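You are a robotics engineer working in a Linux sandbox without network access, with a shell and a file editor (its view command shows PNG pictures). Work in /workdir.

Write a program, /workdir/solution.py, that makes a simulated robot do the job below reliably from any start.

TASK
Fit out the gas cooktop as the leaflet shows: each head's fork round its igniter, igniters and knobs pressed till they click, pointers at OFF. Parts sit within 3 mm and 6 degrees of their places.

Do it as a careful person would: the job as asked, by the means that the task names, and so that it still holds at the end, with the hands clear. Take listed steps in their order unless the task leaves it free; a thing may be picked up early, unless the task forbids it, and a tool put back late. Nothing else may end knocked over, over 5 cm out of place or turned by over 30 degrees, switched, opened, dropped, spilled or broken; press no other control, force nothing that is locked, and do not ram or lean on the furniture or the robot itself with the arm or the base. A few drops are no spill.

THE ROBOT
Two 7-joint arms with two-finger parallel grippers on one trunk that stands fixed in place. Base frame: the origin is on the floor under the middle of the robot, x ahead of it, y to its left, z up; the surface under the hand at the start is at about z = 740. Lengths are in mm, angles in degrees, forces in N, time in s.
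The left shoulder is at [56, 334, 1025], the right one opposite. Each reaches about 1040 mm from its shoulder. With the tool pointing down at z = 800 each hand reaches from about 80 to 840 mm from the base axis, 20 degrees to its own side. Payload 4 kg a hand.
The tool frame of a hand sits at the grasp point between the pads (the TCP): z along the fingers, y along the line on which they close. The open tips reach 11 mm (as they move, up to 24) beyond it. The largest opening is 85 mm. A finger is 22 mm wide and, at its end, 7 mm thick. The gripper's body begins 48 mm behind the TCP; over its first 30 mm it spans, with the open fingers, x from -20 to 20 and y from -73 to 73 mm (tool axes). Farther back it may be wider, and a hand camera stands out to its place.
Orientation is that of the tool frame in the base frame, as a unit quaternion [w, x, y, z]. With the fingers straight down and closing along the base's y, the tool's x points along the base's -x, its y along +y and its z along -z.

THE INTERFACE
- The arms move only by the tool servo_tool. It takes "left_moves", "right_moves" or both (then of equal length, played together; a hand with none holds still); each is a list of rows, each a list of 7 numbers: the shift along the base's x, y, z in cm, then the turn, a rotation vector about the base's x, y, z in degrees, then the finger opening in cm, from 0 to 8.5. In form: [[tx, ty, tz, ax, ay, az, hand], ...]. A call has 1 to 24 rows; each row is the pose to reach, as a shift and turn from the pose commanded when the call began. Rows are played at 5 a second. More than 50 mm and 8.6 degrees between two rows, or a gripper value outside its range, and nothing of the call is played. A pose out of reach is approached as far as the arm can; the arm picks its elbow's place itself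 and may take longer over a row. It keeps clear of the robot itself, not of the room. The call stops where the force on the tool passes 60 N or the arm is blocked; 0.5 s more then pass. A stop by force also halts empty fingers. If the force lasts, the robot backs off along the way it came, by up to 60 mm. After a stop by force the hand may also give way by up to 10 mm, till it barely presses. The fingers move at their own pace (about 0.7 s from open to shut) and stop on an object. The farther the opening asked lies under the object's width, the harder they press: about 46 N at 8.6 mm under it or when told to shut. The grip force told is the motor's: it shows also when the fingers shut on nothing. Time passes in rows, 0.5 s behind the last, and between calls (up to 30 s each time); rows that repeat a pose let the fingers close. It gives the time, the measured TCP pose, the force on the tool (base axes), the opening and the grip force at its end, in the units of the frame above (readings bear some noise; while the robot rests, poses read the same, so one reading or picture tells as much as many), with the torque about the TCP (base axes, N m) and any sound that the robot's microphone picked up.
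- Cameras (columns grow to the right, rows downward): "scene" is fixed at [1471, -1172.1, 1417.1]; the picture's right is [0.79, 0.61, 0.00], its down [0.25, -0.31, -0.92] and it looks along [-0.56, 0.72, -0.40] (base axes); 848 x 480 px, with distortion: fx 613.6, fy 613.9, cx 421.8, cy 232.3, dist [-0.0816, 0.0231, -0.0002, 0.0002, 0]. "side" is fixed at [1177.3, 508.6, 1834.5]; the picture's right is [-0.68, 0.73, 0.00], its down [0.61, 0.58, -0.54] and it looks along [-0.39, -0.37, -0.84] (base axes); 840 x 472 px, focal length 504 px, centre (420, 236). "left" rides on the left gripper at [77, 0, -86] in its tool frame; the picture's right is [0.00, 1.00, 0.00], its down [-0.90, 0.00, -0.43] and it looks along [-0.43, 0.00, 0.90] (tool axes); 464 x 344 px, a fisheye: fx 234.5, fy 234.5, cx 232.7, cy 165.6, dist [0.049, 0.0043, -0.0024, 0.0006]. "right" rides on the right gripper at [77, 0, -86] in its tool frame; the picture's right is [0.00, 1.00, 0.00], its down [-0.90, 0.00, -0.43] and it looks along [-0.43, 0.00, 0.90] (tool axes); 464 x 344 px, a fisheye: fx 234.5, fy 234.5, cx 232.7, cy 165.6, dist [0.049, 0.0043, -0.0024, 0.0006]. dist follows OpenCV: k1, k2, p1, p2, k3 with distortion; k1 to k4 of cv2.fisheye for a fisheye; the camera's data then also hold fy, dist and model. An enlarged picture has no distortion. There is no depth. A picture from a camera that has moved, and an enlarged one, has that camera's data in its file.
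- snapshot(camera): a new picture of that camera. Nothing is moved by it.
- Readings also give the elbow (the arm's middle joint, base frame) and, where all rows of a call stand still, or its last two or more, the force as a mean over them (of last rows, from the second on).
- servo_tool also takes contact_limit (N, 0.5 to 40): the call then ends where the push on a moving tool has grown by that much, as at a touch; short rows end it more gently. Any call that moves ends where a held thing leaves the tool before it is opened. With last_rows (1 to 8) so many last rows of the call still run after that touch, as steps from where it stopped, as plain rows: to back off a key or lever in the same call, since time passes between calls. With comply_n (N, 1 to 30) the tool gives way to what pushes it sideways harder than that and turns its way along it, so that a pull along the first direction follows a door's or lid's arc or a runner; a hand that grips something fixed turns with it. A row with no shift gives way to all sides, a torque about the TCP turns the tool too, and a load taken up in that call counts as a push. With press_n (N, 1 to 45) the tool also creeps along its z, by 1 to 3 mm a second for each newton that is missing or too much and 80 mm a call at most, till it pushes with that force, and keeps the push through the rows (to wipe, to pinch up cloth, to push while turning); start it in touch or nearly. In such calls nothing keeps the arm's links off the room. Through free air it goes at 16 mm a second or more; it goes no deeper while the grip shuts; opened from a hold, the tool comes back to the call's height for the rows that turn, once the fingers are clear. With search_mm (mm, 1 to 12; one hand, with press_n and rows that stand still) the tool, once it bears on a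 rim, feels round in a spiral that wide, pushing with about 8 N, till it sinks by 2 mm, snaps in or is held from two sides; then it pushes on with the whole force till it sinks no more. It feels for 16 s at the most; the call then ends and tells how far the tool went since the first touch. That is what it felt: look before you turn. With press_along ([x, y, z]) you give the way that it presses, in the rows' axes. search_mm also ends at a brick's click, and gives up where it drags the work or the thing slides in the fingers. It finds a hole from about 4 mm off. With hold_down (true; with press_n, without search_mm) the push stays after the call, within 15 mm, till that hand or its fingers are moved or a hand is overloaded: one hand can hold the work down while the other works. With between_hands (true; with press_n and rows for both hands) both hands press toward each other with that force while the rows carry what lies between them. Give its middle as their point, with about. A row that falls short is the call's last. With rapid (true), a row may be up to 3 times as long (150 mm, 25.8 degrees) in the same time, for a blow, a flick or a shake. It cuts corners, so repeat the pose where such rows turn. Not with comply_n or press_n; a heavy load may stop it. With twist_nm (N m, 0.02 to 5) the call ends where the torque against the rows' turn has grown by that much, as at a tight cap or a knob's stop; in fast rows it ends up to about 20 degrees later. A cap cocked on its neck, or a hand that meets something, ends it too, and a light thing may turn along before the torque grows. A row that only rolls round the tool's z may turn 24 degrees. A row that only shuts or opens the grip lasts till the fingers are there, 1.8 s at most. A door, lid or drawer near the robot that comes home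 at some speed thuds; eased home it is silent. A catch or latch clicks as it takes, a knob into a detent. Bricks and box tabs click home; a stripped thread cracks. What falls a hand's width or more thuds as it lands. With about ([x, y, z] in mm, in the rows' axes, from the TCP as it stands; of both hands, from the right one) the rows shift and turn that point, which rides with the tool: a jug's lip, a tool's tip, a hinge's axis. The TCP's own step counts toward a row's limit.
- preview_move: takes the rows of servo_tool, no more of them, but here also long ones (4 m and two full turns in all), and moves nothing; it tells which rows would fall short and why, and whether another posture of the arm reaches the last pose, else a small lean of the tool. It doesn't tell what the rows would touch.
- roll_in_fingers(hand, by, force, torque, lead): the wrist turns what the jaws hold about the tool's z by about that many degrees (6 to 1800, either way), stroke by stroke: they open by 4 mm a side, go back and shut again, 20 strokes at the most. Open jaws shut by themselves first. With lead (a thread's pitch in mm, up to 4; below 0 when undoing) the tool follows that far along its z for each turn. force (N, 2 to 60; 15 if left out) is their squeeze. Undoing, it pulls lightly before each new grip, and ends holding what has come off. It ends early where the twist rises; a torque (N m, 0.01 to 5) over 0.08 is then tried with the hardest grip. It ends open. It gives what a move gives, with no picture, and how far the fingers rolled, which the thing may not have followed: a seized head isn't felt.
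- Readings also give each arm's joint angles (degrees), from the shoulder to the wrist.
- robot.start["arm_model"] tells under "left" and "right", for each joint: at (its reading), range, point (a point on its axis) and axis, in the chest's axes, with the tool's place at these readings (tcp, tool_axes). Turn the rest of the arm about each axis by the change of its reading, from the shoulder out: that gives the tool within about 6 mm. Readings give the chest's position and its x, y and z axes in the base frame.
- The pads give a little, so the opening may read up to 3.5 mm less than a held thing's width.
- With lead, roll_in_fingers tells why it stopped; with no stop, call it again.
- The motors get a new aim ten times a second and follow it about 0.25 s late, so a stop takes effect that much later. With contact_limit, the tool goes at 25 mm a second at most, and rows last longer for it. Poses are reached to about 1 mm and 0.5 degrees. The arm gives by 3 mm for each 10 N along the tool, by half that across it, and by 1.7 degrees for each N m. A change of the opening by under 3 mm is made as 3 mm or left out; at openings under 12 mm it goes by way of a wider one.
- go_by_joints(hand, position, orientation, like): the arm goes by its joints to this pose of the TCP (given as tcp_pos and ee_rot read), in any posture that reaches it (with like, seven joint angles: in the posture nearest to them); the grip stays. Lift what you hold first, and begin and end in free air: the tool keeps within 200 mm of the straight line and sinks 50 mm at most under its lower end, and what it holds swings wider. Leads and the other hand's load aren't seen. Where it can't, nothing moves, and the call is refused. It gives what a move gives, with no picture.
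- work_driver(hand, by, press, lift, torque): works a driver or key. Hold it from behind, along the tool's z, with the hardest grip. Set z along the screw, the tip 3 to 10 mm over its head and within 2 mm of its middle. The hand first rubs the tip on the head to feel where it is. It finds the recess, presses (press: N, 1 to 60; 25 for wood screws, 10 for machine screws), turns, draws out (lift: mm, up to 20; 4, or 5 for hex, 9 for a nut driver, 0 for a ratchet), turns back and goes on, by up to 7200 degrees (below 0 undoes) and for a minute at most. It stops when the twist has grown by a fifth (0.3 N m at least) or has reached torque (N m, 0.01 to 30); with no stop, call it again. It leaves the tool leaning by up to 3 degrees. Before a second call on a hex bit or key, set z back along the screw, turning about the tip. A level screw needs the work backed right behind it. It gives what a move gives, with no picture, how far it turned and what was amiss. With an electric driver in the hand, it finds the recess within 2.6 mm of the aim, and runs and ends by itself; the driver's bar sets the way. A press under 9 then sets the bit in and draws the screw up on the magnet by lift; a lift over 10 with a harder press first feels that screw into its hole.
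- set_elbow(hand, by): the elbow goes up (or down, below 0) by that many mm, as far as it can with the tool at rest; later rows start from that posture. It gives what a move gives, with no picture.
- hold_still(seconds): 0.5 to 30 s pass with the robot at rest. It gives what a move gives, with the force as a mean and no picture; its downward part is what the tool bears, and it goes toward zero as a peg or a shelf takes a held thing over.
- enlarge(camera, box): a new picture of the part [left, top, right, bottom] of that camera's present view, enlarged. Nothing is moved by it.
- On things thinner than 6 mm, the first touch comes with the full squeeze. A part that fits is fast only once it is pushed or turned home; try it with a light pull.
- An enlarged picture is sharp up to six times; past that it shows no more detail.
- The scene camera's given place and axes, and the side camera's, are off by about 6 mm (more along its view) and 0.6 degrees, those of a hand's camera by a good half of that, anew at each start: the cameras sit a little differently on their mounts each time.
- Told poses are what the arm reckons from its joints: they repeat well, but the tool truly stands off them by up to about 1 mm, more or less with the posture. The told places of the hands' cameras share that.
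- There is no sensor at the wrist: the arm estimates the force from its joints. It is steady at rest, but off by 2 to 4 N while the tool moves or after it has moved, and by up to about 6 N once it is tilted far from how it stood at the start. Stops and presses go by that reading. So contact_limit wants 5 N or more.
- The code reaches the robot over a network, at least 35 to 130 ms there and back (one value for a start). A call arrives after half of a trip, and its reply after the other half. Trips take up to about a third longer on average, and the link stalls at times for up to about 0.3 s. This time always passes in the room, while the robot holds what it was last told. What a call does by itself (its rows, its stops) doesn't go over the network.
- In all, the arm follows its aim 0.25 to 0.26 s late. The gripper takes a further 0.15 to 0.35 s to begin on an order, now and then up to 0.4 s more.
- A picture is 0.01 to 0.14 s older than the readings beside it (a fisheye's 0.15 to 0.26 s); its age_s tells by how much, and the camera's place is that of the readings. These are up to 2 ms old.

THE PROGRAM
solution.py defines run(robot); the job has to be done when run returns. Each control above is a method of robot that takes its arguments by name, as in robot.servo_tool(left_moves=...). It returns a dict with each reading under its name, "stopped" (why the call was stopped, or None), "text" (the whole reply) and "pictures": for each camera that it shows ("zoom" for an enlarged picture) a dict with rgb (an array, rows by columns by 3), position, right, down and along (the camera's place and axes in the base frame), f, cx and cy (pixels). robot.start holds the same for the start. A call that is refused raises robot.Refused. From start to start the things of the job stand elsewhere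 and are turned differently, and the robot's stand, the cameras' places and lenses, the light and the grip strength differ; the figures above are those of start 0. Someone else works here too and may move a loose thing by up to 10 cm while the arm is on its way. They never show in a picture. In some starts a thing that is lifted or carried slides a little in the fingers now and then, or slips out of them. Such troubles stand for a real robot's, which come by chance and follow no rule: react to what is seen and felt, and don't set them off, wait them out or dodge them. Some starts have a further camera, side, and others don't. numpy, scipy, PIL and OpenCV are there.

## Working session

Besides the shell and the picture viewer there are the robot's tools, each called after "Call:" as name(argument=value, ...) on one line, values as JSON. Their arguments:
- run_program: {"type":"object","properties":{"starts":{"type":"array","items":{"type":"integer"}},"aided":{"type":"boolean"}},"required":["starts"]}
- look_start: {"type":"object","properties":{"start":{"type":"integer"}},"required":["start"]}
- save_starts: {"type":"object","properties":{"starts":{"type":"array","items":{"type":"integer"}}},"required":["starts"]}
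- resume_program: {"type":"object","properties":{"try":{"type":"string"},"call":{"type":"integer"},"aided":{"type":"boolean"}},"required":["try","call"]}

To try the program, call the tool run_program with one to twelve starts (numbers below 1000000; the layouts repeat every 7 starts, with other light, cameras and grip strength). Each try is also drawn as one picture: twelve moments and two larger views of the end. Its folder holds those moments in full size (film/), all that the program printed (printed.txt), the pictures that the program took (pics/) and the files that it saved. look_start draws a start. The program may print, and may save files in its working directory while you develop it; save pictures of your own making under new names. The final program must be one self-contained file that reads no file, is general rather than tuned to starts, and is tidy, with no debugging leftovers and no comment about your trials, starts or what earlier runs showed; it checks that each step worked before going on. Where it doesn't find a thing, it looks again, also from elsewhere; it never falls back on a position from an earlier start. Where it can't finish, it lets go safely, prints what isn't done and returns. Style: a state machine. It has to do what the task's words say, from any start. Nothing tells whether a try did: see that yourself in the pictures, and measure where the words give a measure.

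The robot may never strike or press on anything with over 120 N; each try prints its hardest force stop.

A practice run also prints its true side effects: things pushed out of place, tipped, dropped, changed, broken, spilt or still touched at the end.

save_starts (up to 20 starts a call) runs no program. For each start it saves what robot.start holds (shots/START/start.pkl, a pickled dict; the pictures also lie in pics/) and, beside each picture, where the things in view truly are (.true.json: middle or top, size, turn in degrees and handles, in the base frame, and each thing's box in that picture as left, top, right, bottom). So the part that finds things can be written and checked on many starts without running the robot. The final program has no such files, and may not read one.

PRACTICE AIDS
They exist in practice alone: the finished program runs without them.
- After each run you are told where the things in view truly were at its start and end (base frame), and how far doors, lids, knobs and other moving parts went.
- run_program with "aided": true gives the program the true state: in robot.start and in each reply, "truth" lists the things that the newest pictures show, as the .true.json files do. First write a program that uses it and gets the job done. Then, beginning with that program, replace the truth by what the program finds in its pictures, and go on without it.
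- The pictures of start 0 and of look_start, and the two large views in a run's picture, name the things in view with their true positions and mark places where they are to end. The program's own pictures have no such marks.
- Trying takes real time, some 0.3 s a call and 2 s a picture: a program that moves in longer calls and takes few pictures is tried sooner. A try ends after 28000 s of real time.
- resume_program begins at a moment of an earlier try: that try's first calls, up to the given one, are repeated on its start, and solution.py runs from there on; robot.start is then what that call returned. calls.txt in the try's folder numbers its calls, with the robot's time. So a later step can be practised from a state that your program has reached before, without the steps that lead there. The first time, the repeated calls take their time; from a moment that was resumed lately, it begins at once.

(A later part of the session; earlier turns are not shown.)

View /workdir/v/a.png

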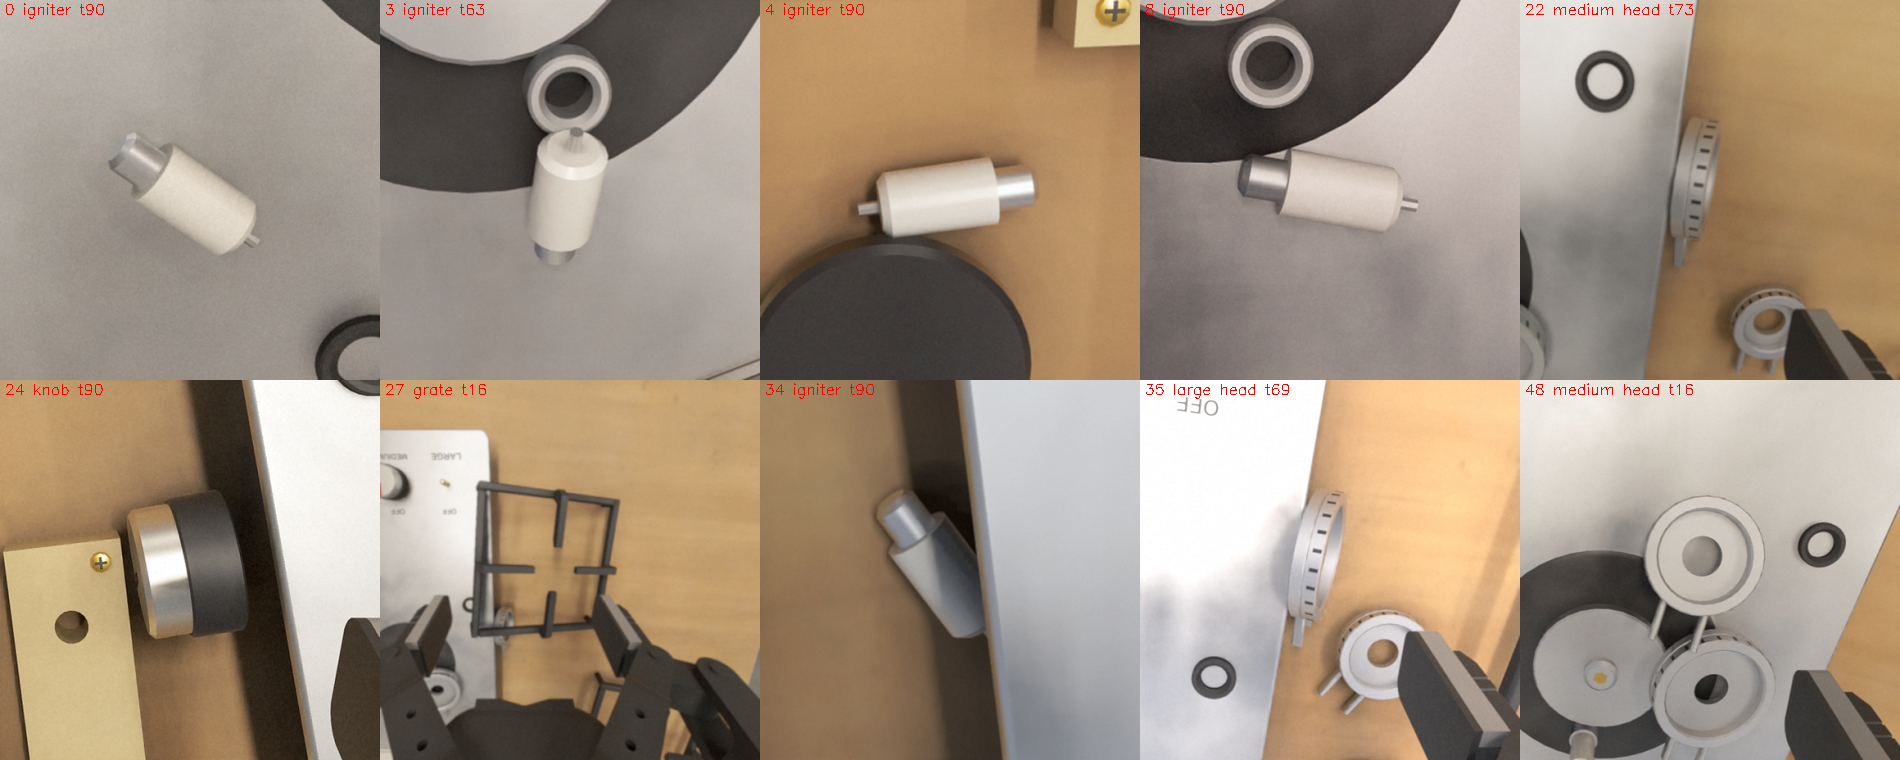

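```bash
cd /workdir && wc -l src/* && cat src/1_geometry.py src/2_shapes.py
```

```text
  212 src/1_geometry.py
  206 src/2_shapes.py
  212 src/3_vision.py
  144 src/4_arms.py
   62 src/5_planner.py
  416 src/6_job.py
 1252 total
import itertools

import cv2
import numpy as np
from scipy.optimize import linear_sum_assignment
from scipy.spatial.transform import Rotation


# ---------------------------------------------------------------- frames (mm, degrees)

def frame(position=(0, 0, 0), turn=(0, 0, 0)):
    """4x4 pose from a position and a rotation vector."""
    pose = np.eye(4)
    pose[:3, :3] = Rotation.from_rotvec(np.array(turn, float), degrees=True).as_matrix()
    pose[:3, 3] = position
    return pose


def level(x, y, z, yaw=0.0):
    return frame((x, y, z), (0, 0, yaw))


def inverse(pose):
    return np.linalg.inv(pose)


def apply(pose, points):
    """Points moved by a pose, or by each of a stack of poses."""
    turned = np.asarray(points, float) @ np.swapaxes(pose[..., :3, :3], -1, -2)
    return turned + (pose[:3, 3] if pose.ndim == 2 else pose[:, None, :3, 3])


def shifted(pose, shift):
    return frame(shift) @ pose


def raised(pose, height):
    return shifted(pose, (0, 0, height))


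def turn_between(start, end):
    return Rotation.from_matrix(end[:3, :3] @ start[:3, :3].T).as_rotvec(degrees=True)


def blend(start, end, part):
    pose = frame(turn=turn_between(start, end) * part) @ start
    pose[:3, 3] = start[:3, 3] + (end[:3, 3] - start[:3, 3]) * part
    return pose


def yaw_of(pose):
    return np.degrees(np.arctan2(pose[1, 0] - pose[0, 1], pose[0, 0] + pose[1, 1]))


def lean_of(pose):
    return np.degrees(np.arccos(np.clip(pose[2, 2], -1, 1)))


def wrap(angle, period=360.0):
    return (angle + period / 2) % period - period / 2


def upright(pose):
    return level(*pose[:3, 3], yaw_of(pose))


def apart(a, b):
    """Horizontal distance between two poses."""
    return np.linalg.norm(a[:2, 3] - b[:2, 3])


def tool_pose(position, heading, tilt):
    """Fingers down with the camera toward `heading`, the tips leaning that way by `tilt`."""
    return level(*position, heading) @ frame(turn=(0, -tilt, 0)) @ frame(turn=(180, 0, 0))


def heading_of(tool):
    return np.degrees(np.arctan2(tool[..., 0, 1], -tool[..., 1, 1]))


def unit(v):
    return v / np.maximum(np.linalg.norm(v, axis=-1, keepdims=True), 1e-9)


# ---------------------------------------------------------------- shapes

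class Shape:
    """A body in its own frame: solids that block the view and the hand, and the edges that show."""

    def __init__(self, name, **facts):
        self.name = name
        self.rings = np.zeros((0, 6))      # x, y, inner radius, outer radius, bottom, top
        self.boxes = np.zeros((0, 6))      # low corner, high corner
        self.edges = np.zeros((0, 10))     # point, direction, side it shows from, seen from all round
        self.__dict__.update(facts)

    def ring(self, inner, outer, bottom, top, at=(0, 0)):
        self.rings = np.vstack([self.rings, [*at, inner, outer, bottom, top]])

    def box(self, a, b):
        self.boxes = np.vstack([self.boxes, [*np.minimum(a, b), *np.maximum(a, b)]])

    def add_edges(self, points, directions, facing, outline):
        columns = [np.broadcast_to(c, (len(points), 3)) for c in (points, directions, facing)]
        self.edges = np.vstack([self.edges, np.hstack(columns + [np.full((len(points), 1), outline)])])

    def rim(self, radius, z, at=(0, 0), side=0, outline=False):
        """A level circle; side +1 or -1 if it shows only from outside or only from inside."""
        angles = np.linspace(0, 2 * np.pi, int(np.clip(radius * 2.5, 20, 72)), endpoint=False) + 0.07
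        out = np.c_[np.cos(angles), np.sin(angles), 0 * angles]
        self.add_edges(out * radius + [*at, z], np.cross([0, 0, 1], out), out * side, outline)

    def line(self, a, b, step=3.0, facing=(0, 0, 0), outline=False):
        a, b = np.array(a, float), np.array(b, float)
        count = max(2, round(np.linalg.norm(b - a) / step))
        parts = (np.arange(count)[:, None] + 0.5) / count
        self.add_edges(a + (b - a) * parts, unit(b - a), np.array(facing, float), outline)

    def fourfold(self):
        """Repeat the boxes and edges in all four quarters."""
        boxes, edges = self.boxes, self.edges
        for yaw in (90, 180, 270):
            quarter = level(0, 0, 0, yaw)
            for box in boxes:
                self.box(*apply(quarter, box.reshape(2, 3)))
            turned = apply(quarter, edges[:, :9].reshape(-1, 3)).reshape(-1, 9)
            self.edges = np.vstack([self.edges, np.c_[turned, edges[:, 9]]])

    def hides(self, points, eye, grow):
        """Which points lie behind the solids (grown by `grow`), as seen from `eye`."""
        rays = eye - points
        rays[np.abs(rays) < 1e-6] = 1e-6
        hidden = np.zeros(len(points), bool)
        if len(self.boxes):
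            a = (self.boxes[:, None, :3] - grow - points) / rays
            b = (self.boxes[:, None, 3:] + grow - points) / rays
            enter, leave = np.minimum(a, b).max(2), np.maximum(a, b).min(2)
            hidden |= (np.maximum(enter, 0) < np.minimum(leave, 1)).any(0)
        if len(self.rings):
            x, y, inner, outer, bottom, top = self.rings.T[:, :, None]
            a, b = (bottom - grow - points[:, 2]) / rays[:, 2], (top + grow - points[:, 2]) / rays[:, 2]
            enter, leave = np.maximum(np.minimum(a, b), 0), np.minimum(np.maximum(a, b), 1)
            x, y = points[:, 0] - x, points[:, 1] - y
            nearest = np.clip(-(x * rays[:, 0] + y * rays[:, 1]) / (rays[:, :2] ** 2).sum(1), enter, leave)
            radii = [np.hypot(x + t * rays[:, 0], y + t * rays[:, 1]) for t in (nearest, enter, leave)]
            solid = (radii[0] < outer + grow) & ((inner == 0) | (np.maximum(*radii[1:]) > inner - grow))
            hidden |= ((enter < leave) & solid).any(0)
        return hidden

    def gap(self, points):
        """How far points are beside the solids that reach up to them; negative inside or under one."""
        gap = np.full(len(points), np.inf)
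        for box in self.boxes:
            beside = np.maximum(box[:2] - points[:, :2], points[:, :2] - box[3:5]).max(1)
            gap = np.minimum(gap, np.where(points[:, 2] < box[5], beside, np.inf))
        for x, y, inner, outer, _, top in self.rings:
            radius = np.hypot(points[:, 0] - x, points[:, 1] - y)
            beside = np.maximum(radius - outer, inner - radius) if inner else radius - outer
            gap = np.minimum(gap, np.where(points[:, 2] < top, beside, np.inf))
        return gap

    def cloud(self, step):
        """Points over the solids; boxes larger than a finger's pad get them more thinly."""
        points = []
        for box in self.boxes:
            size = box[3:] - box[:3]
            counts = np.ceil(size / max(step, np.sort(size)[1] / 4)).astype(int)
            cells = np.array(list(np.ndindex(*counts + 1)))
            points.append(box[:3] + cells[((cells == 0) | (cells == counts)).any(1)] / counts * size)
        for x, y, _, radius, bottom, _ in self.rings:
            angles = np.arange(0, 2 * np.pi, step / max(radius, step))
            points.append(np.c_[x + radius * np.cos(angles), y + radius * np.sin(angles), bottom + 0 * angles])
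        return np.vstack(points)

    def bounds(self):
        reach = self.rings[:, 3:4]
        low = np.vstack([self.boxes[:, :3], np.c_[self.rings[:, :2] - reach, self.rings[:, 4]]])
        high = np.vstack([self.boxes[:, 3:], np.c_[self.rings[:, :2] + reach, self.rings[:, 5]]])
        return low.min(0), high.max(0)


class Thing:
    """A shape at a pose in the base frame."""

    def __init__(self, shape, pose):
        self.shape, self.pose = shape, pose

    def hides(self, points, eye, grow):
        back = inverse(self.pose)
        return self.shape.hides(apply(back, points), apply(back, eye), grow)

    def gap(self, points):
        """Like Shape.gap, but only worked out for points that are near."""
        local = apply(inverse(self.pose), points)
        low, high = self.shape.bounds()
        near = (local < high + [20, 20, 0]).all(1) & (local[:, :2] > low[:2] - 20).all(1)
        gap = np.full(len(points), np.inf)
        gap[near] = self.shape.gap(local[near])
        return gap


def clearance(clouds, things):
    """For each of a stack of point clouds, the least gap to any of the things."""
    points = clouds.reshape(-1, 3)
    gap = np.full(len(points), np.inf)
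    for thing in things:
        low, high = thing.shape.bounds()
        near = points[:, 2] < thing.pose[2, 3] + high[2] + 10
        gap[near] = np.minimum(gap[near], thing.gap(points[near]))
    return gap.reshape(clouds.shape[:2]).min(1)


# Parts have their origin in the middle of their underside; +y is the fork's or the pointer's side.
# symmetry: the turn after which a part is the same again (5 for round ones); size: its radius;
# probe: radius and height of a spot that has its colour; width: what the jaws close on;
# low: how near to its underside the finger tips go; grips: (x, heading) of the places to take it by;
# turns: in how many steps round its axis these repeat.

PLATE = 46.0
BURNERS = {'large': (-105, 75, 31), 'medium': (105, 110, 26), 'small': (105, -90, 21)}   # x, y, radius
PLAY = 9.0          # how much wider than a part the jaws open
SPINDLES = [(-171, -160), (-109, -160), (-47, -160)]


class Part(Shape):
    symmetry, grips, turns = 5, [(0, 0)], 72


def cooktop_shape():
    """Origin in the middle of the plate's top; +y is its back, where the OFF marks lie."""
    s = Shape('cooktop')
    s.box((-220, -220, -PLATE), (220, 220, 0))
    for x, y, r in BURNERS.values():
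        s.ring(0, r + 3, 0, 8, (x, y))
        s.ring(0, 8, 8, 13.7, (x, y))
        s.rim(r + 29.9, 0, (x, y), outline=True)
        s.rim(r + 2, 8, (x, y))
        s.rim(6.5, 13.7, (x, y))
        s.rim(3.2, 13.7, (x, y))
        socket = (x, y + r + 12)
        s.ring(4.5, 7.5, 0, 8.5, socket)
        for radius, z in ((4.3, 8.2), (5.6, 9.5), (7.5, 8.7)):
            s.rim(radius, z, socket)
        for dx, dy in itertools.product((-85.5, 85.5), repeat=2):
            cup = (x + dx, y + dy)
            s.ring(8, 10.5, 0, 4, cup)
            for radius, z, side in ((10.3, 0, 1), (10.4, 3.3, -1), (6.1, 0, -1), (6.2, 1.9, 1)):
                s.rim(radius, z, cup, side)
    for spindle in SPINDLES:
        s.ring(0, 3, 0, 17.5, spindle)
        s.rim(2, 18, spindle)
        s.rim(3, 17, spindle)
        s.rim(3, 0, spindle, side=1)
    return s


def igniter_shape():
    s = Part('igniter', colour='light', probe=(3, 28), size=6.1, height=33, width=12.4, low=10)
    s.ring(0, 4, 0, 7)
    s.ring(0, 6.1, 7, 27)
    s.ring(0, 1.3, 27, 32.3)
    s.rim(4.7, 28.2)
    s.rim(6.2, 26.7, outline=True)
    s.rim(6.2, 7.3, side=1)
    s.rim(1.2, 32.3)
    return s


def head_shape(size):
    r = BURNERS[size][2]
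    s = Part(size + ' head', colour='light', probe=(r - 3, 12), size=r + 17, height=12, width=2 * r, low=1.5,
             symmetry=360)
    s.ring(r - 6, r, 0, 12)
    s.ring(8.9, r - 6, 0, 5.2)
    s.rim(r - 0.5, 12, outline=True)
    s.rim(r - 5, 12, outline=True)
    s.rim(8.9, 5.2, outline=True)
    for side in (-1, 1):
        s.box((side * 8.4, r - 4, 0), (side * 11.4, r + 17, 4.5))
        for x in (9, 10.9):
            s.line((side * x, r + 1, 4.5), (side * x, r + 16, 4.5), step=1.5)
    return s


def flame_ring_shape():
    s = Part('flame ring', colour='light', probe=(28, 14), size=31, height=14, width=62, low=5.5)
    s.ring(25, 31, 5, 14)
    s.ring(20, 23.5, 0, 7.5)
    s.rim(30.4, 14, outline=True)
    s.rim(26, 14, outline=True)
    s.rim(19.9, 7.5, outline=True)
    s.rim(23.4, 7.7)
    return s


def cap_shape(size):
    r = BURNERS[size][2] + 2
    s = Part(size + ' cap', colour='dark', probe=(r / 2, 13), size=r, height=13, width=2 * r, low=3)
    s.ring(0, r - 9, 0, 5)
    s.ring(0, r - 0.1, 5, 11.5)
    s.ring(0, r - 1.5, 11.5, 13)
    s.rim(r - 1.5, 13)
    s.rim(r - 0.1, 11.4, outline=True)
    s.rim(r - 0.1, 6.6, side=1)
    return s


def knob_shape():
    s = Part('knob', colour='light', probe=(10, 25), size=19, height=25, width=35.5, low=2.5, symmetry=360,
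             grips=[(0, 22.5)], turns=8)
    s.ring(0, 19, 0, 13.5)
    s.ring(0, 17.5, 13.5, 23.3)
    s.ring(0, 16, 23.3, 25)
    s.rim(16, 25, outline=True)
    for radius, z in ((17.5, 23.4), (17.5, 14), (19, 0)):
        s.rim(radius, z, side=1)
    for x in (-1.4, 1.4):
        s.line((x, 3.5, 25), (x, 15, 25), step=1)
    return s


def grate_shape():
    s = Part('grate', colour='dark', probe=(55, 52), size=128, height=52, width=8, low=39, symmetry=90,
             grips=[(37, 0), (37, 180)], turns=4)
    s.box((26, -4, 41.5), (84, 4, 52))
    s.box((77, -4, 28), (90, 4, 45))
    s.box((81, -90, 22.5), (90, 90, 28.5))
    s.box((81.5, 81.5, 0), (89.5, 89.5, 23))
    for side in (-1, 1):
        s.line((27, side * 4, 52), (81, side * 4, 52), step=4, outline=True)
        s.line((35, side * 4, 41.5), (72, side * 4, 41.5), step=4, facing=(0, side, 0))
        for sign in (-1, 1):
            x = 85.5 + sign * 4.6
            s.line((x, side * 8, 28.5), (x, side * 78, 28.5), step=6, facing=(-sign, 0, 0), outline=True)
            s.line((x, side * 8, 22.7), (x, side * 78, 22.7), step=6, facing=(sign, 0, 0))
    s.line((26, -3, 52), (26, 3, 52), step=2)
    s.fourfold()
    return s


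def wok_ring_shape():
    s = Part('wok ring', colour='dark', probe=(56, 24), size=58, height=24, width=8, low=8.5, symmetry=90,
             grips=[(54, 90), (54, -90)])
    inner = [(51.5, 6), (44, 27.5), (27.5, 44), (6, 51.5)]
    outer = [(57.7, 6.5), (49.3, 30.7), (30.7, 49.3), (6.5, 57.7)]
    for side, corners in ((-1, inner), (1, outer)):
        for a, b in zip(corners, corners[1:]):
            s.line((*a, 0), (*b, 0), facing=(side * (b[1] - a[1]), side * (a[0] - b[0]), 0))
        radius = corners[0][0] + side * 0.5
        s.line((radius, -4.5, 6.3), (radius, 4.5, 6.3), step=1.5, facing=(side, 0, 0))
    s.fourfold()
    s.ring(51, 58, 6.3, 21.3)
    s.ring(54, 58, 21.3, 24)
    s.rim(58, 24, outline=True)
    s.rim(51, 21.3, outline=True)
    return s


def rack_shape():
    s = Shape('rack', colour='light', probe=(9, 12), size=71, height=12, symmetry=180)
    s.box((-69, -17, 0), (69, 17, 12))
    for side in (-1, 1):
        s.line((-68, side * 17, 12), (68, side * 17, 12), step=6, outline=True)
        s.line((side * 69, -16, 12), (side * 69, 16, 12), step=2, outline=True)
    return s


def leaflet_shape():
    """The sheet on its stand; origin in the middle of its lower edge, from which it leans toward +y."""
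    s = Shape('leaflet')
    for z in range(0, 260, 26):
        s.box((-216, z * 0.577 - 8, z), (216, 200, z + 26))
    s.line((-210, -5, 0), (210, -5, 0), step=12, facing=(0, -0.5, -0.87))
    for side in (-1, 1):
        s.line((side * 210, -5, 0), (side * 210, 143.5, 257), step=6, facing=(side, 0, 0))
    return s


def tip_reach(opening):
    """How far the finger tips stand beyond the TCP."""
    return np.sqrt(57.5 ** 2 - (opening / 2 - 5.7) ** 2) - 33


def hand_shape(opening):
    """The gripper in its tool frame; its edges are those of the pads' sides that face the camera."""
    s = Shape('hand')
    half, tip = opening / 2, tip_reach(opening)
    for side in (-1, 1):
        s.box((-11, side * half, tip - 37.5), (11, side * (half + 7), tip))
        s.box((-8, side * (half + 7), tip - 45), (8, side * (half + 13), tip - 9))
        s.box((-14, side * (half + 3), tip - 55), (14, side * (half + 26), tip - 43))
        s.box((-20, side * min(half, half / 2 + 6), -80), (20, side * (half + 32), tip - 48))
        for y in (1.46, 6.54):
            s.line((11, side * (half + y), tip - 33), (11, side * (half + y), tip - 5), step=2)
        for x, z in ((9.54, tip - 1.46), (11, tip - 37.5)):
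            s.line((x, side * (half + 2), z), (x, side * (half + 5.5), z), step=0.7)
        s.line((-5, side * half, tip), (5, side * half, tip), step=1.5)
        s.line((-11, side * half, tip - 25), (-11, side * half, tip - 6), step=2)
    s.box((-30, -42, -150), (30, 42, -70))
    return s


def hand_cloud(width):
    """Points over the hand, its camera and the wrist: open round `width`, as deep as when shut on it."""
    s = hand_shape(width + PLAY)
    s.box((30, -35, -135), (102, 35, -72))
    s.box((-48, -48, -350), (48, 48, -150))
    return s.cloud(4.0) + [0, 0, tip_reach(width) - tip_reach(width + PLAY)]


COOKTOP, RACK, LEAFLET = cooktop_shape(), rack_shape(), leaflet_shape()
IGNITER, FLAME_RING, KNOB = igniter_shape(), flame_ring_shape(), knob_shape()
GRATE, WOK_RING = grate_shape(), wok_ring_shape()
HEADS = {size: head_shape(size) for size in BURNERS}
CAPS = {size: cap_shape(size) for size in BURNERS}
KINDS = [[*HEADS.values(), FLAME_RING], [*CAPS.values()]]     # parts that could be mistaken for each other
```

```bash
cd /workdir && cat src/3_vision.py
```

```text
# ---------------------------------------------------------------- vision

def sample(image, pixels):
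    """Bilinear samples at an array of pixels with two leading axes."""
    pixels = np.asarray(pixels, np.float32)
    return cv2.remap(image, pixels[..., 0], pixels[..., 1], cv2.INTER_LINEAR, borderMode=cv2.BORDER_REPLICATE)


def edge_field(lab, soft):
    """Edge directions as doubled angles, so that polarity is lost; strong edges all count alike."""
    dx = cv2.Sobel(lab, cv2.CV_32F, 1, 0, scale=1 / 8)
    dy = cv2.Sobel(lab, cv2.CV_32F, 0, 1, scale=1 / 8)
    xx, yy, xy = (dx * dx).sum(2), (dy * dy).sum(2), (dx * dy).sum(2)
    return np.dstack([xx - yy, 2 * xy]) / (xx + yy + soft ** 2)[..., None]


def doubled(normals):
    return np.stack([normals[..., 0] ** 2 - normals[..., 1] ** 2, 2 * normals[..., 0] * normals[..., 1]], -1)


class View:
    """An enlarged picture (a pinhole image), the camera's pose and the hand that stands in its way."""

    def __init__(self, picture, camera, hand):
        self.rgb = np.asarray(picture['rgb'], np.float32) / 255
        self.lab = cv2.GaussianBlur(cv2.cvtColor(self.rgb, cv2.COLOR_RGB2Lab), (0, 0), 1.0)
        self.focal, self.centre = picture['f'], np.array([picture['cx'], picture['cy']]) - 0.5
        self.camera, self.eye, self.hand = camera, camera[:3, 3], hand

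    def project(self, points):
        local = (points - self.eye) @ self.camera[:3, :3]
        return local[..., :2] / np.maximum(local[..., 2:], 1e-3) * self.focal + self.centre

    def scale(self, points):
        """Pixels per mm at these points."""
        return self.focal / np.maximum((points - self.eye) @ self.camera[:3, 2], 1)

    def normals(self, points, directions):
        along = unit(self.project(points + directions * 0.1) - self.project(points))
        return np.stack([-along[..., 1], along[..., 0]], -1)

    def shows(self, points, others=(), margin=1.0):
        pixels = self.project(points)
        seen = ((pixels > 3) & (pixels < np.array(self.rgb.shape[1::-1]) - 4)).all(1)
        for thing in (self.hand, *others):
            if thing is not None and seen.any():
                seen[seen] = ~thing.hides(points[seen], self.eye, margin)
        return seen

    def edges(self, thing, others=()):
        """The edge points of a thing that this view shows, in the thing's frame."""
        edges = thing.shape.edges
        eye = apply(inverse(thing.pose), self.eye)
        edges = edges[((eye - edges[:, :3]) * edges[:, 6:9]).sum(1) >= 0]
        edges = edges[self.shows(apply(thing.pose, edges[:, :3]), others)]
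        return edges[~thing.shape.hides(edges[:, :3], eye, -0.6)]

    def find_edges(self, pixels, normals, window):
        """Offset along each normal to the likeliest edge within `window` pixels, and its strength."""
        reach = int(np.ceil(window.max() * 2)) + 2
        steps = np.arange(-reach, reach + 1) / 2
        line = pixels[:, None] + normals[:, None] * steps[:, None]
        along = normals[:, None, ::-1] * [1, -1]
        profile = sum(sample(self.lab, line + along * k) for k in (-1.5, 0, 1.5)) / 3
        slope = np.linalg.norm(profile[:, 2:] - profile[:, :-2], axis=2)
        before, peak, after, steps = slope[:, :-2], slope[:, 1:-1], slope[:, 2:], steps[2:-2]
        score = peak / (peak + 2) * np.exp(-(steps / window[:, None]) ** 2)
        score[(peak < before) | (peak < after) | (np.abs(steps) > window[:, None])] = 0
        best = np.arange(len(pixels)), score.argmax(1)
        bend = np.minimum(before[best] - 2 * peak[best] + after[best], -1e-6)
        offset = steps[best[1]] + np.clip((before[best] - after[best]) / bend / 4, -0.25, 0.25)
        return offset, peak[best] * (score[best] > 0)

    def colour(self, thing):
        """Median brightness and saturation on top of a part, or None if that is out of sight."""
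        radius, z = thing.shape.probe
        angles = np.radians(np.arange(0, 360, 90 if thing.shape is GRATE else 30))
        points = apply(thing.pose, np.c_[radius * np.cos(angles), radius * np.sin(angles), z + 0 * angles])
        points = points[self.shows(points)]
        if not len(points):
            return None
        rgb = np.median(sample(self.rgb, self.project(points)[None])[0], axis=0)
        return rgb.max(), 1 - rgb.min() / max(rgb.max(), 0.15)


def measure(thing, views, others, window):
    """For each edge point in view: where it is, how a shift moves it across the edge in the picture,
    how far off the edge was found (mm), the edge's strength and the size of a pixel (mm)."""
    rows = [np.zeros((0, 9))]
    for view in views:
        edges = view.edges(thing, others)
        if len(edges):
            points = apply(thing.pose, edges[:, :3])
            normals = view.normals(points, edges[:, 3:6] @ thing.pose[:3, :3].T)
            pixels, scale = view.project(points), view.scale(points)
            offset, strength = view.find_edges(pixels, normals, np.maximum(window * scale, 2))
            moves = [((view.project(points + axis * 0.1) - pixels) * normals).sum(1) * 10 for axis in np.eye(3)]
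            rows.append(np.c_[points, np.transpose(moves / scale), offset / scale, strength, 1 / scale])
    return np.vstack(rows)


def fit(thing, views, sigma, others=(), axes=None, windows=(1.6, 1.0, 0.6)):
    """Pull a thing's edges onto those in the pictures and return the share of them that match.

    sigma: how well its pose is known along and about `axes` (its own place with base axes by default)."""
    axes = frame(thing.pose[:3, 3]) if axes is None else axes
    start, change = inverse(axes) @ thing.pose, np.zeros(6)
    for window in windows:
        rows = measure(thing, views, others, window)
        if len(rows) < 8:
            return 0.0
        moves, (offset, strength, pixel) = rows[:, 3:6] @ axes[:3, :3], rows[:, 6:].T
        slopes = np.c_[moves, np.radians(np.cross(apply(inverse(axes), rows[:, :3]), moves))]
        noise = np.hypot(0.08, 0.35 * pixel)
        trust = (strength / (strength + 1.5)) ** 2 * min(1, 25 / len(rows)) / noise ** 2
        prior, step = np.asarray(sigma, float) ** -2, np.zeros(6)
        for _ in range(5):
            weight = trust / (1 + ((offset - slopes @ step) / np.maximum(window / 3, noise)) ** 2)
            normal = slopes.T @ (slopes * weight[:, None]) + np.diag(prior)
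            step = np.linalg.solve(normal, slopes.T @ (weight * offset) - prior * change)
        change = change + step
        thing.pose = axes @ frame(change[:3], change[3:]) @ start
    return np.mean((strength > 0.8) & (np.abs(offset - slopes @ step) < np.hypot(0.3, 0.8 * pixel)))


def choose(thing, views, poses, blur, others=()):
    """Put the thing at that one of the poses where its edges run best along those in the pictures."""
    poses, score = np.array(poses), 0
    for view in views:
        edges = view.edges(thing, others)
        edges = edges[::1 + len(edges) // 250]
        if len(edges):
            points = apply(poses, edges[:, :3])
            normals = view.normals(points, edges[:, 3:6] @ np.swapaxes(poses[:, :3, :3], 1, 2))
            width = blur * np.median(view.scale(points[0]))
            field = cv2.GaussianBlur(edge_field(view.lab, 1.5), (0, 0), max(width, 0.5))
            score = score + (sample(field, view.project(points)) * doubled(normals)).sum((1, 2))
    if np.any(score):
        moved = ((poses - thing.pose)[:, :3, 3] ** 2).sum(1)
        thing.pose = poses[np.argmax(score * (1 - 0.1 * np.sqrt(moved / max(moved.max(), 1))))]


def choose_sheet(thing, views, poses, others):
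    """Put a sheet at that one of the poses where its edges best part white paper from the brown table."""
    poses, edges, score = np.array(poses), thing.shape.edges, 0
    for view in views:
        brown = np.clip(4 - 5 * view.rgb.min(2) / np.maximum(view.rgb.max(2), 0.1), 0, 1)
        inside, outside = (apply(poses, edges[:, :3] + edges[:, 6:9] * out) for out in (-5, 5))
        seen = view.shows(outside.reshape(-1, 3), others, 4).reshape(len(poses), -1)
        score = score + (seen * (sample(brown, view.project(outside)) - sample(brown, view.project(inside)))).sum(1)
    thing.pose = poses[np.argmax(score)]


def spread(reach, step):
    return np.arange(-round(reach / step), round(reach / step) + 1) * step


def around(pose, reach, step, turn=0, turn_step=1):
    """Poses on a level grid about a pose."""
    turned = [pose @ level(0, 0, 0, yaw) for yaw in spread(turn, turn_step)]
    shifts = np.zeros((len(spread(reach, step)) ** 2, 1, 4, 4))
    shifts[:, 0, :2, 3] = list(itertools.product(spread(reach, step), repeat=2))
    return (np.array(turned) + shifts).reshape(-1, 4, 4)


class Plan:
    """The edges that some views show of a level rectangle, looked at from straight above."""

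    def __init__(self, views, low, high, step):
        self.views, self.low, self.step, self.layers = views, np.array(low, float), step, {}
        self.grid = np.dstack(np.meshgrid(np.arange(low[0], high[0], step), np.arange(low[1], high[1], step)))

    def layer(self, z):
        if z not in self.layers:
            points = np.dstack([self.grid, np.full(self.grid.shape[:2], z)])
            field, total = 0, 1e-9
            for view in self.views:
                coarse = points[::4, ::4]
                seen = view.shows(coarse.reshape(-1, 3)).reshape(coarse.shape[:2]).astype(np.float32)
                seen = cv2.resize(seen, points.shape[1::-1]) > 0.99
                weight = seen * unit(view.eye - points)[..., 2] ** 8
                shrink = self.step * np.median(view.scale(coarse))
                lab = cv2.GaussianBlur(view.lab, (0, 0), shrink / 2) if shrink > 2 else view.lab
                field = field + edge_field(sample(lab, view.project(points)), 2.5) * weight[..., None]
                total = total + weight
            self.layers[z] = (field / total[..., None]).astype(np.float32)
        return self.layers[z]

    def matches(self, shape, z, yaws, count):
        """The best `count` places for a shape that stands at height z, as (score, pose)."""
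        edges = shape.edges[shape.edges[:, 9] > 0]
        half = int(np.hypot(*edges[:, :2].T).max() / self.step) + 2
        scores = []
        for yaw in yaws:
            turn, score = level(0, 0, 0, yaw), 0
            for height in np.unique(edges[:, 2]):
                rows = edges[edges[:, 2] == height]
                cells = np.round(apply(turn, rows[:, :3])[:, :2] / self.step).astype(int) + half
                kernel = np.zeros((2 * half + 1, 2 * half + 1, 2), np.float32)
                np.add.at(kernel, (cells[:, 1], cells[:, 0]), -doubled(apply(turn, rows[:, 3:6])))
                layer = self.layer(round(z + height))
                for k in range(2):
                    score = score + cv2.filter2D(layer[..., k], -1, kernel[..., k], borderType=cv2.BORDER_CONSTANT)
            scores.append(score / len(edges))
        best, which, found = np.max(scores, 0), np.argmax(scores, 0), []
        for _ in range(count):
            row, column = np.unravel_index(best.argmax(), best.shape)
            found.append((best[row, column], level(*self.grid[row, column], z, yaws[which[row, column]])))
            cv2.circle(best, (int(column), int(row)), max(half // 2, 6), -1, -1)
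        return found
```

```bash
cd /workdir && cat src/4_arms.py src/5_planner.py
```

```text
# ---------------------------------------------------------------- arms

MOUNT = frame((77, 0, -85.5), (0, -25.5, 0)) @ level(0, 0, 0, 90)     # the hand camera in the tool frame
UPPER_ARM, FOREARM, WRIST = 421.0, 314.5, 309.5
READY_JOINTS = [-22, 26, -27, 69, 12, 87, -3]
ROWS_PER_CALL = 24
DOWN = [0, 0, -1]


def leg(start, end, step):
    """Rows from one pose to another that begin and end gently, `step` mm apart at the most."""
    length = max(np.linalg.norm(end[:3, 3] - start[:3, 3]) / step, np.linalg.norm(turn_between(start, end)) / 7.5)
    count = max(int(np.ceil(1.5 * length)), 1)
    return [blend(start, end, part * part * (3 - 2 * part)) for part in np.arange(1, count + 1) / count]


class Arm:
    """One arm with its gripper and its camera."""

    def __init__(self, robot, name):
        self.robot, self.name, self.side = robot, name, 1 if name == 'left' else -1
        self.shoulder = np.array(robot.start['chest position']) + [58, self.side * 335, 0]
        self.lens = robot.start['pictures'][name]
        self.mount, self.opening, self.clicked = MOUNT, 85.0, False
        self.read(robot.start)

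    def read(self, reply):
        w, x, y, z = reply[self.name + '_ee_rot']
        self.pose = frame(reply[self.name + '_tcp_pos'], Rotation.from_quat([x, y, z, w]).as_rotvec(degrees=True))
        self.force = np.array(reply[self.name + '_ft_force'])
        self.width = reply[self.name + '_gripper_width']
        self.squeeze = reply[self.name + '_grip_force']
        self.stopped = reply.get('stopped')
        self.clicked |= any(sound in str(reply.get('heard')) for sound in ('snap', 'click'))

    def strain(self, poses):
        """How awkward each of a stack of tool poses is; infinite where the arm should not go."""
        line = poses[:, :3, 3] - WRIST * poses[:, :3, 2] - self.shoulder
        reach, along = np.linalg.norm(line, axis=1), unit(line)
        outward = unit(np.cross([0, 0, self.side], along))
        lift = np.cos(0.26) * np.cross(along, outward) * self.side + np.sin(0.26) * outward
        ahead = (UPPER_ARM ** 2 - FOREARM ** 2 + reach ** 2) / (2 * reach)
        elbow = along * ahead[:, None] + lift * np.sqrt(np.maximum(UPPER_ARM ** 2 - ahead ** 2, 0))[:, None]
        bend = np.degrees(np.arccos(np.clip((unit(line - elbow) * poses[:, :3, 2]).sum(1), -1, 1)))
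        twist = heading_of(poses) - np.degrees(np.arctan2(line[:, 1], line[:, 0]))
        cost = (np.maximum(reach - 680, 0) / 30) ** 2 + (np.maximum(32 - bend, 0) / 12) ** 2 + (twist / 70) ** 2
        cost += (np.maximum(-self.side * poses[:, 1, 3] - 130, 0) / 40) ** 2
        fine = (reach < 715) & (reach > 300) & (bend > 17) & (np.abs(twist) < 110) & (np.abs(heading_of(poses)) < 88)
        return np.where(fine, cost, np.inf)

    def servo(self, poses, **options):
        """Play poses as rows; False if the robot stopped on the way."""
        origin = self.pose
        for first in range(0, len(poses), ROWS_PER_CALL):
            batch = poses[first:first + ROWS_PER_CALL]
            rows = [np.r_[(pose - origin)[:3, 3] / 10, turn_between(origin, pose), self.opening / 10].tolist()
                    for pose in batch]
            self.read(self.robot.servo_tool(**{self.name + '_moves': rows}, **options))
            if self.stopped:
                return False
            origin = batch[-1]
        return True

    def follow(self, poses, step=45.0):
        """Straight legs through the poses, then a short rest."""
        rows, last = [], self.pose
        for pose in poses:
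            more = leg(last, pose, step)
            if rows and len(rows) + len(more) + 3 > ROWS_PER_CALL:
                if not self.servo(rows):
                    return False
                rows = []
            rows, last = rows + more, pose
        return self.servo(rows + [last] * 3)

    def lower(self, pose, heights):
        """Come down over a pose in steps, each of which takes out the error of the one before."""
        return all(self.follow([raised(pose, height)], 25) for height in heights)

    def feel(self, pose, step, limit=8):
        """Go slowly to a pose, or as far as a touch; True if it got there."""
        count = int(np.ceil(np.linalg.norm((pose - self.pose)[:3, 3]) / step))
        rows = [blend(self.pose, pose, part) for part in np.arange(1, count + 1) / count]
        return self.servo(rows + [pose], contact_limit=limit)

    def grip(self, opening):
        self.opening = min(opening, 85.0)
        self.servo([self.pose])

    def press(self, force):
        """Push straight down, giving way to the sides, and ease off again."""
        self.servo([self.pose] * 8, press_n=force, press_along=DOWN, comply_n=2)
        self.ease_off()

    def probe(self):
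        """Feel round for the way in, from a rim."""
        self.servo([self.pose] * 3, press_n=10, press_along=DOWN, search_mm=4)
        self.ease_off()

    def ease_off(self):
        if not self.stopped:
            self.servo([self.pose] * 5, press_n=3, press_along=DOWN, comply_n=2)

    def unfold(self, pose):
        """Go by the joints into the working posture, with the camera in front."""
        if self.pose[2, 3] < pose[2, 3] + 10:
            self.follow([raised(self.pose, pose[2, 3] + 20 - self.pose[2, 3])])
        x, y, z, w = Rotation.from_matrix(pose[:3, :3]).as_quat().tolist()
        self.read(self.robot.go_by_joints(hand=self.name, position=pose[:3, 3].tolist(),
                                          orientation=[w, x, y, z], like=READY_JOINTS))
        self.read(self.robot.hold_still(seconds=0.5))

    def picture(self, box):
        picture = self.robot.enlarge(camera=self.name, box=[int(edge) for edge in box])['pictures']['zoom']
        axes = np.transpose([picture['right'], picture['down'], picture['along']])
        told = frame(picture['position'], Rotation.from_matrix(axes).as_rotvec(degrees=True))
        self.pose = told @ inverse(MOUNT)
        return View(picture, self.pose @ self.mount, Thing(hand_shape(self.width), self.pose))

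    def look(self, centre, radius):
        """A list with an enlarged picture of a ball in space; empty if its middle is out of view."""
        local = apply(inverse(self.pose @ self.mount), centre)
        angle, focal = np.arccos(unit(local)[2]), self.lens['f']
        pixel = [self.lens['cx'], self.lens['cy']] + unit(local[:2]) * focal * angle * (1 + 0.05 * angle ** 2)
        half = max(1.1 * focal * np.arcsin(min(radius / np.linalg.norm(local), 0.55)), 36)
        size = self.lens['rgb'].shape[1::-1]
        if (pixel < 0).any() or (pixel > size).any():
            return []
        return [self.picture([*np.maximum(pixel - half, 0), *np.minimum(pixel + half, size)])]

    def calibrate(self):
        """Find where the camera really sits from the open pads in its picture."""
        self.mount = MOUNT
        views = [self.picture(box) for box in ([90, 180, 210, 300], [255, 180, 375, 300])]
        pads = views[0].hand
        for view in views:
            view.hand = None
        choose(pads, views, [pads.pose @ frame(d) for d in itertools.product(spread(12, 2), repeat=3)], 1.2)
        fit(pads, views, (4, 4, 4, 0.01, 0.01, 0.01), axes=pads.pose, windows=(2, 1.2))
        quality = fit(pads, views, (4, 4, 4, 0.35, 0.35, 0.35), axes=pads.pose, windows=(0.8, 0.5))
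        self.mount = inverse(pads.pose) @ views[0].camera
        return quality > 0.7


# ---------------------------------------------------------------- planning

TILTS = np.arange(0, 36, 5)
LOOK = 70.0         # how far over a part the hand looks at it


class Grasps:
    """The ways to take a part, as tool poses in its frame: [turn about its axis, grip and tilt]."""

    def __init__(self, shape):
        self.shape, self.cloud = shape, hand_cloud(shape.width)
        corner = frame((11, 0, -tip_reach(shape.width)))
        ways = [level(x, 0, shape.low, heading) @ tool_pose((0.18 * tilt - 11, 0, 0), 0, tilt) @ corner
                for x, heading in shape.grips for tilt in TILTS]
        self.poses = np.array([[level(0, 0, 0, turn * 360 / shape.turns) @ way for way in ways]
                               for turn in range(shape.turns)])
        own = clearance(apply(self.poses.reshape(-1, 4, 4), self.cloud) - [0, 0, 4], [Thing(shape, np.eye(4))])
        tilts = np.tile(((TILTS - 12) / 16) ** 2, len(shape.grips))
        self.own = np.where(own.reshape(shape.turns, -1) > 1.2, tilts, np.inf)

    def costs(self, arms, pose, things):
        """The cost of each grasp of the part at this pose among these things: [arm, turn, way]."""
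        tools = (pose @ self.poses).reshape(-1, 4, 4)
        costs = np.array([(arm.strain(tools) + arm.strain(raised(tools, LOOK))) / 2 for arm in arms])
        costs += self.own.ravel() / 2
        possible = np.isfinite(costs).any(0)
        if possible.any():
            clouds = apply(tools[possible], self.cloud)
            over = clouds[..., 2] - clouds[..., 2].min(1, keepdims=True)
            clouds[..., 2] -= np.minimum(0.3 * over, 8) + 0.5
            gap = clearance(clouds, things)
            costs[:, possible] += np.where(gap > 1, np.maximum(10 - gap, 0) ** 2 / 16, np.inf)
        return costs.reshape(len(arms), *self.own.shape)


def pairings(pick, place):
    """The best grasp for both ends of a move, for each turn of the part at its end: costs and indices."""
    total = np.array([pick + np.roll(place, -turn, axis=1) for turn in range(pick.shape[1])])
    total = total.reshape(len(total), -1)
    return total.min(1), np.transpose(np.unravel_index(total.argmin(1), pick.shape))


def route(start, end, cloud, things):
    """The lowest way from one tool pose to another that keeps the cloud clear: up, across and down."""
    def clear(a, b):
        count = 2 + int(max(np.linalg.norm((b - a)[:3, 3]) / 10, np.linalg.norm(turn_between(a, b)) / 4))
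        poses = np.array([blend(a, b, part) for part in np.linspace(0, 1, count)])
        return clearance(apply(poses, cloud) - [0, 0, 14], things).min() > 10

    def at(pose, height):
        return raised(pose, max(height - pose[2, 3], 0))

    middle = shifted(blend(start, end, 0.5), (80, 0, 0))
    for height in min(start[2, 3], end[2, 3]) + np.arange(0, 330, 15):
        for corners in ([start, end], [start, middle, end]):
            corners = [at(corner, height) for corner in corners]
            if all(clear(a, b) for a, b in zip(corners, corners[1:])):
                way = [start, *corners, end]
                return [b for a, b in zip(way, way[1:]) if not np.allclose(a, b)]
    return [at(start, height), at(end, height), end]
```

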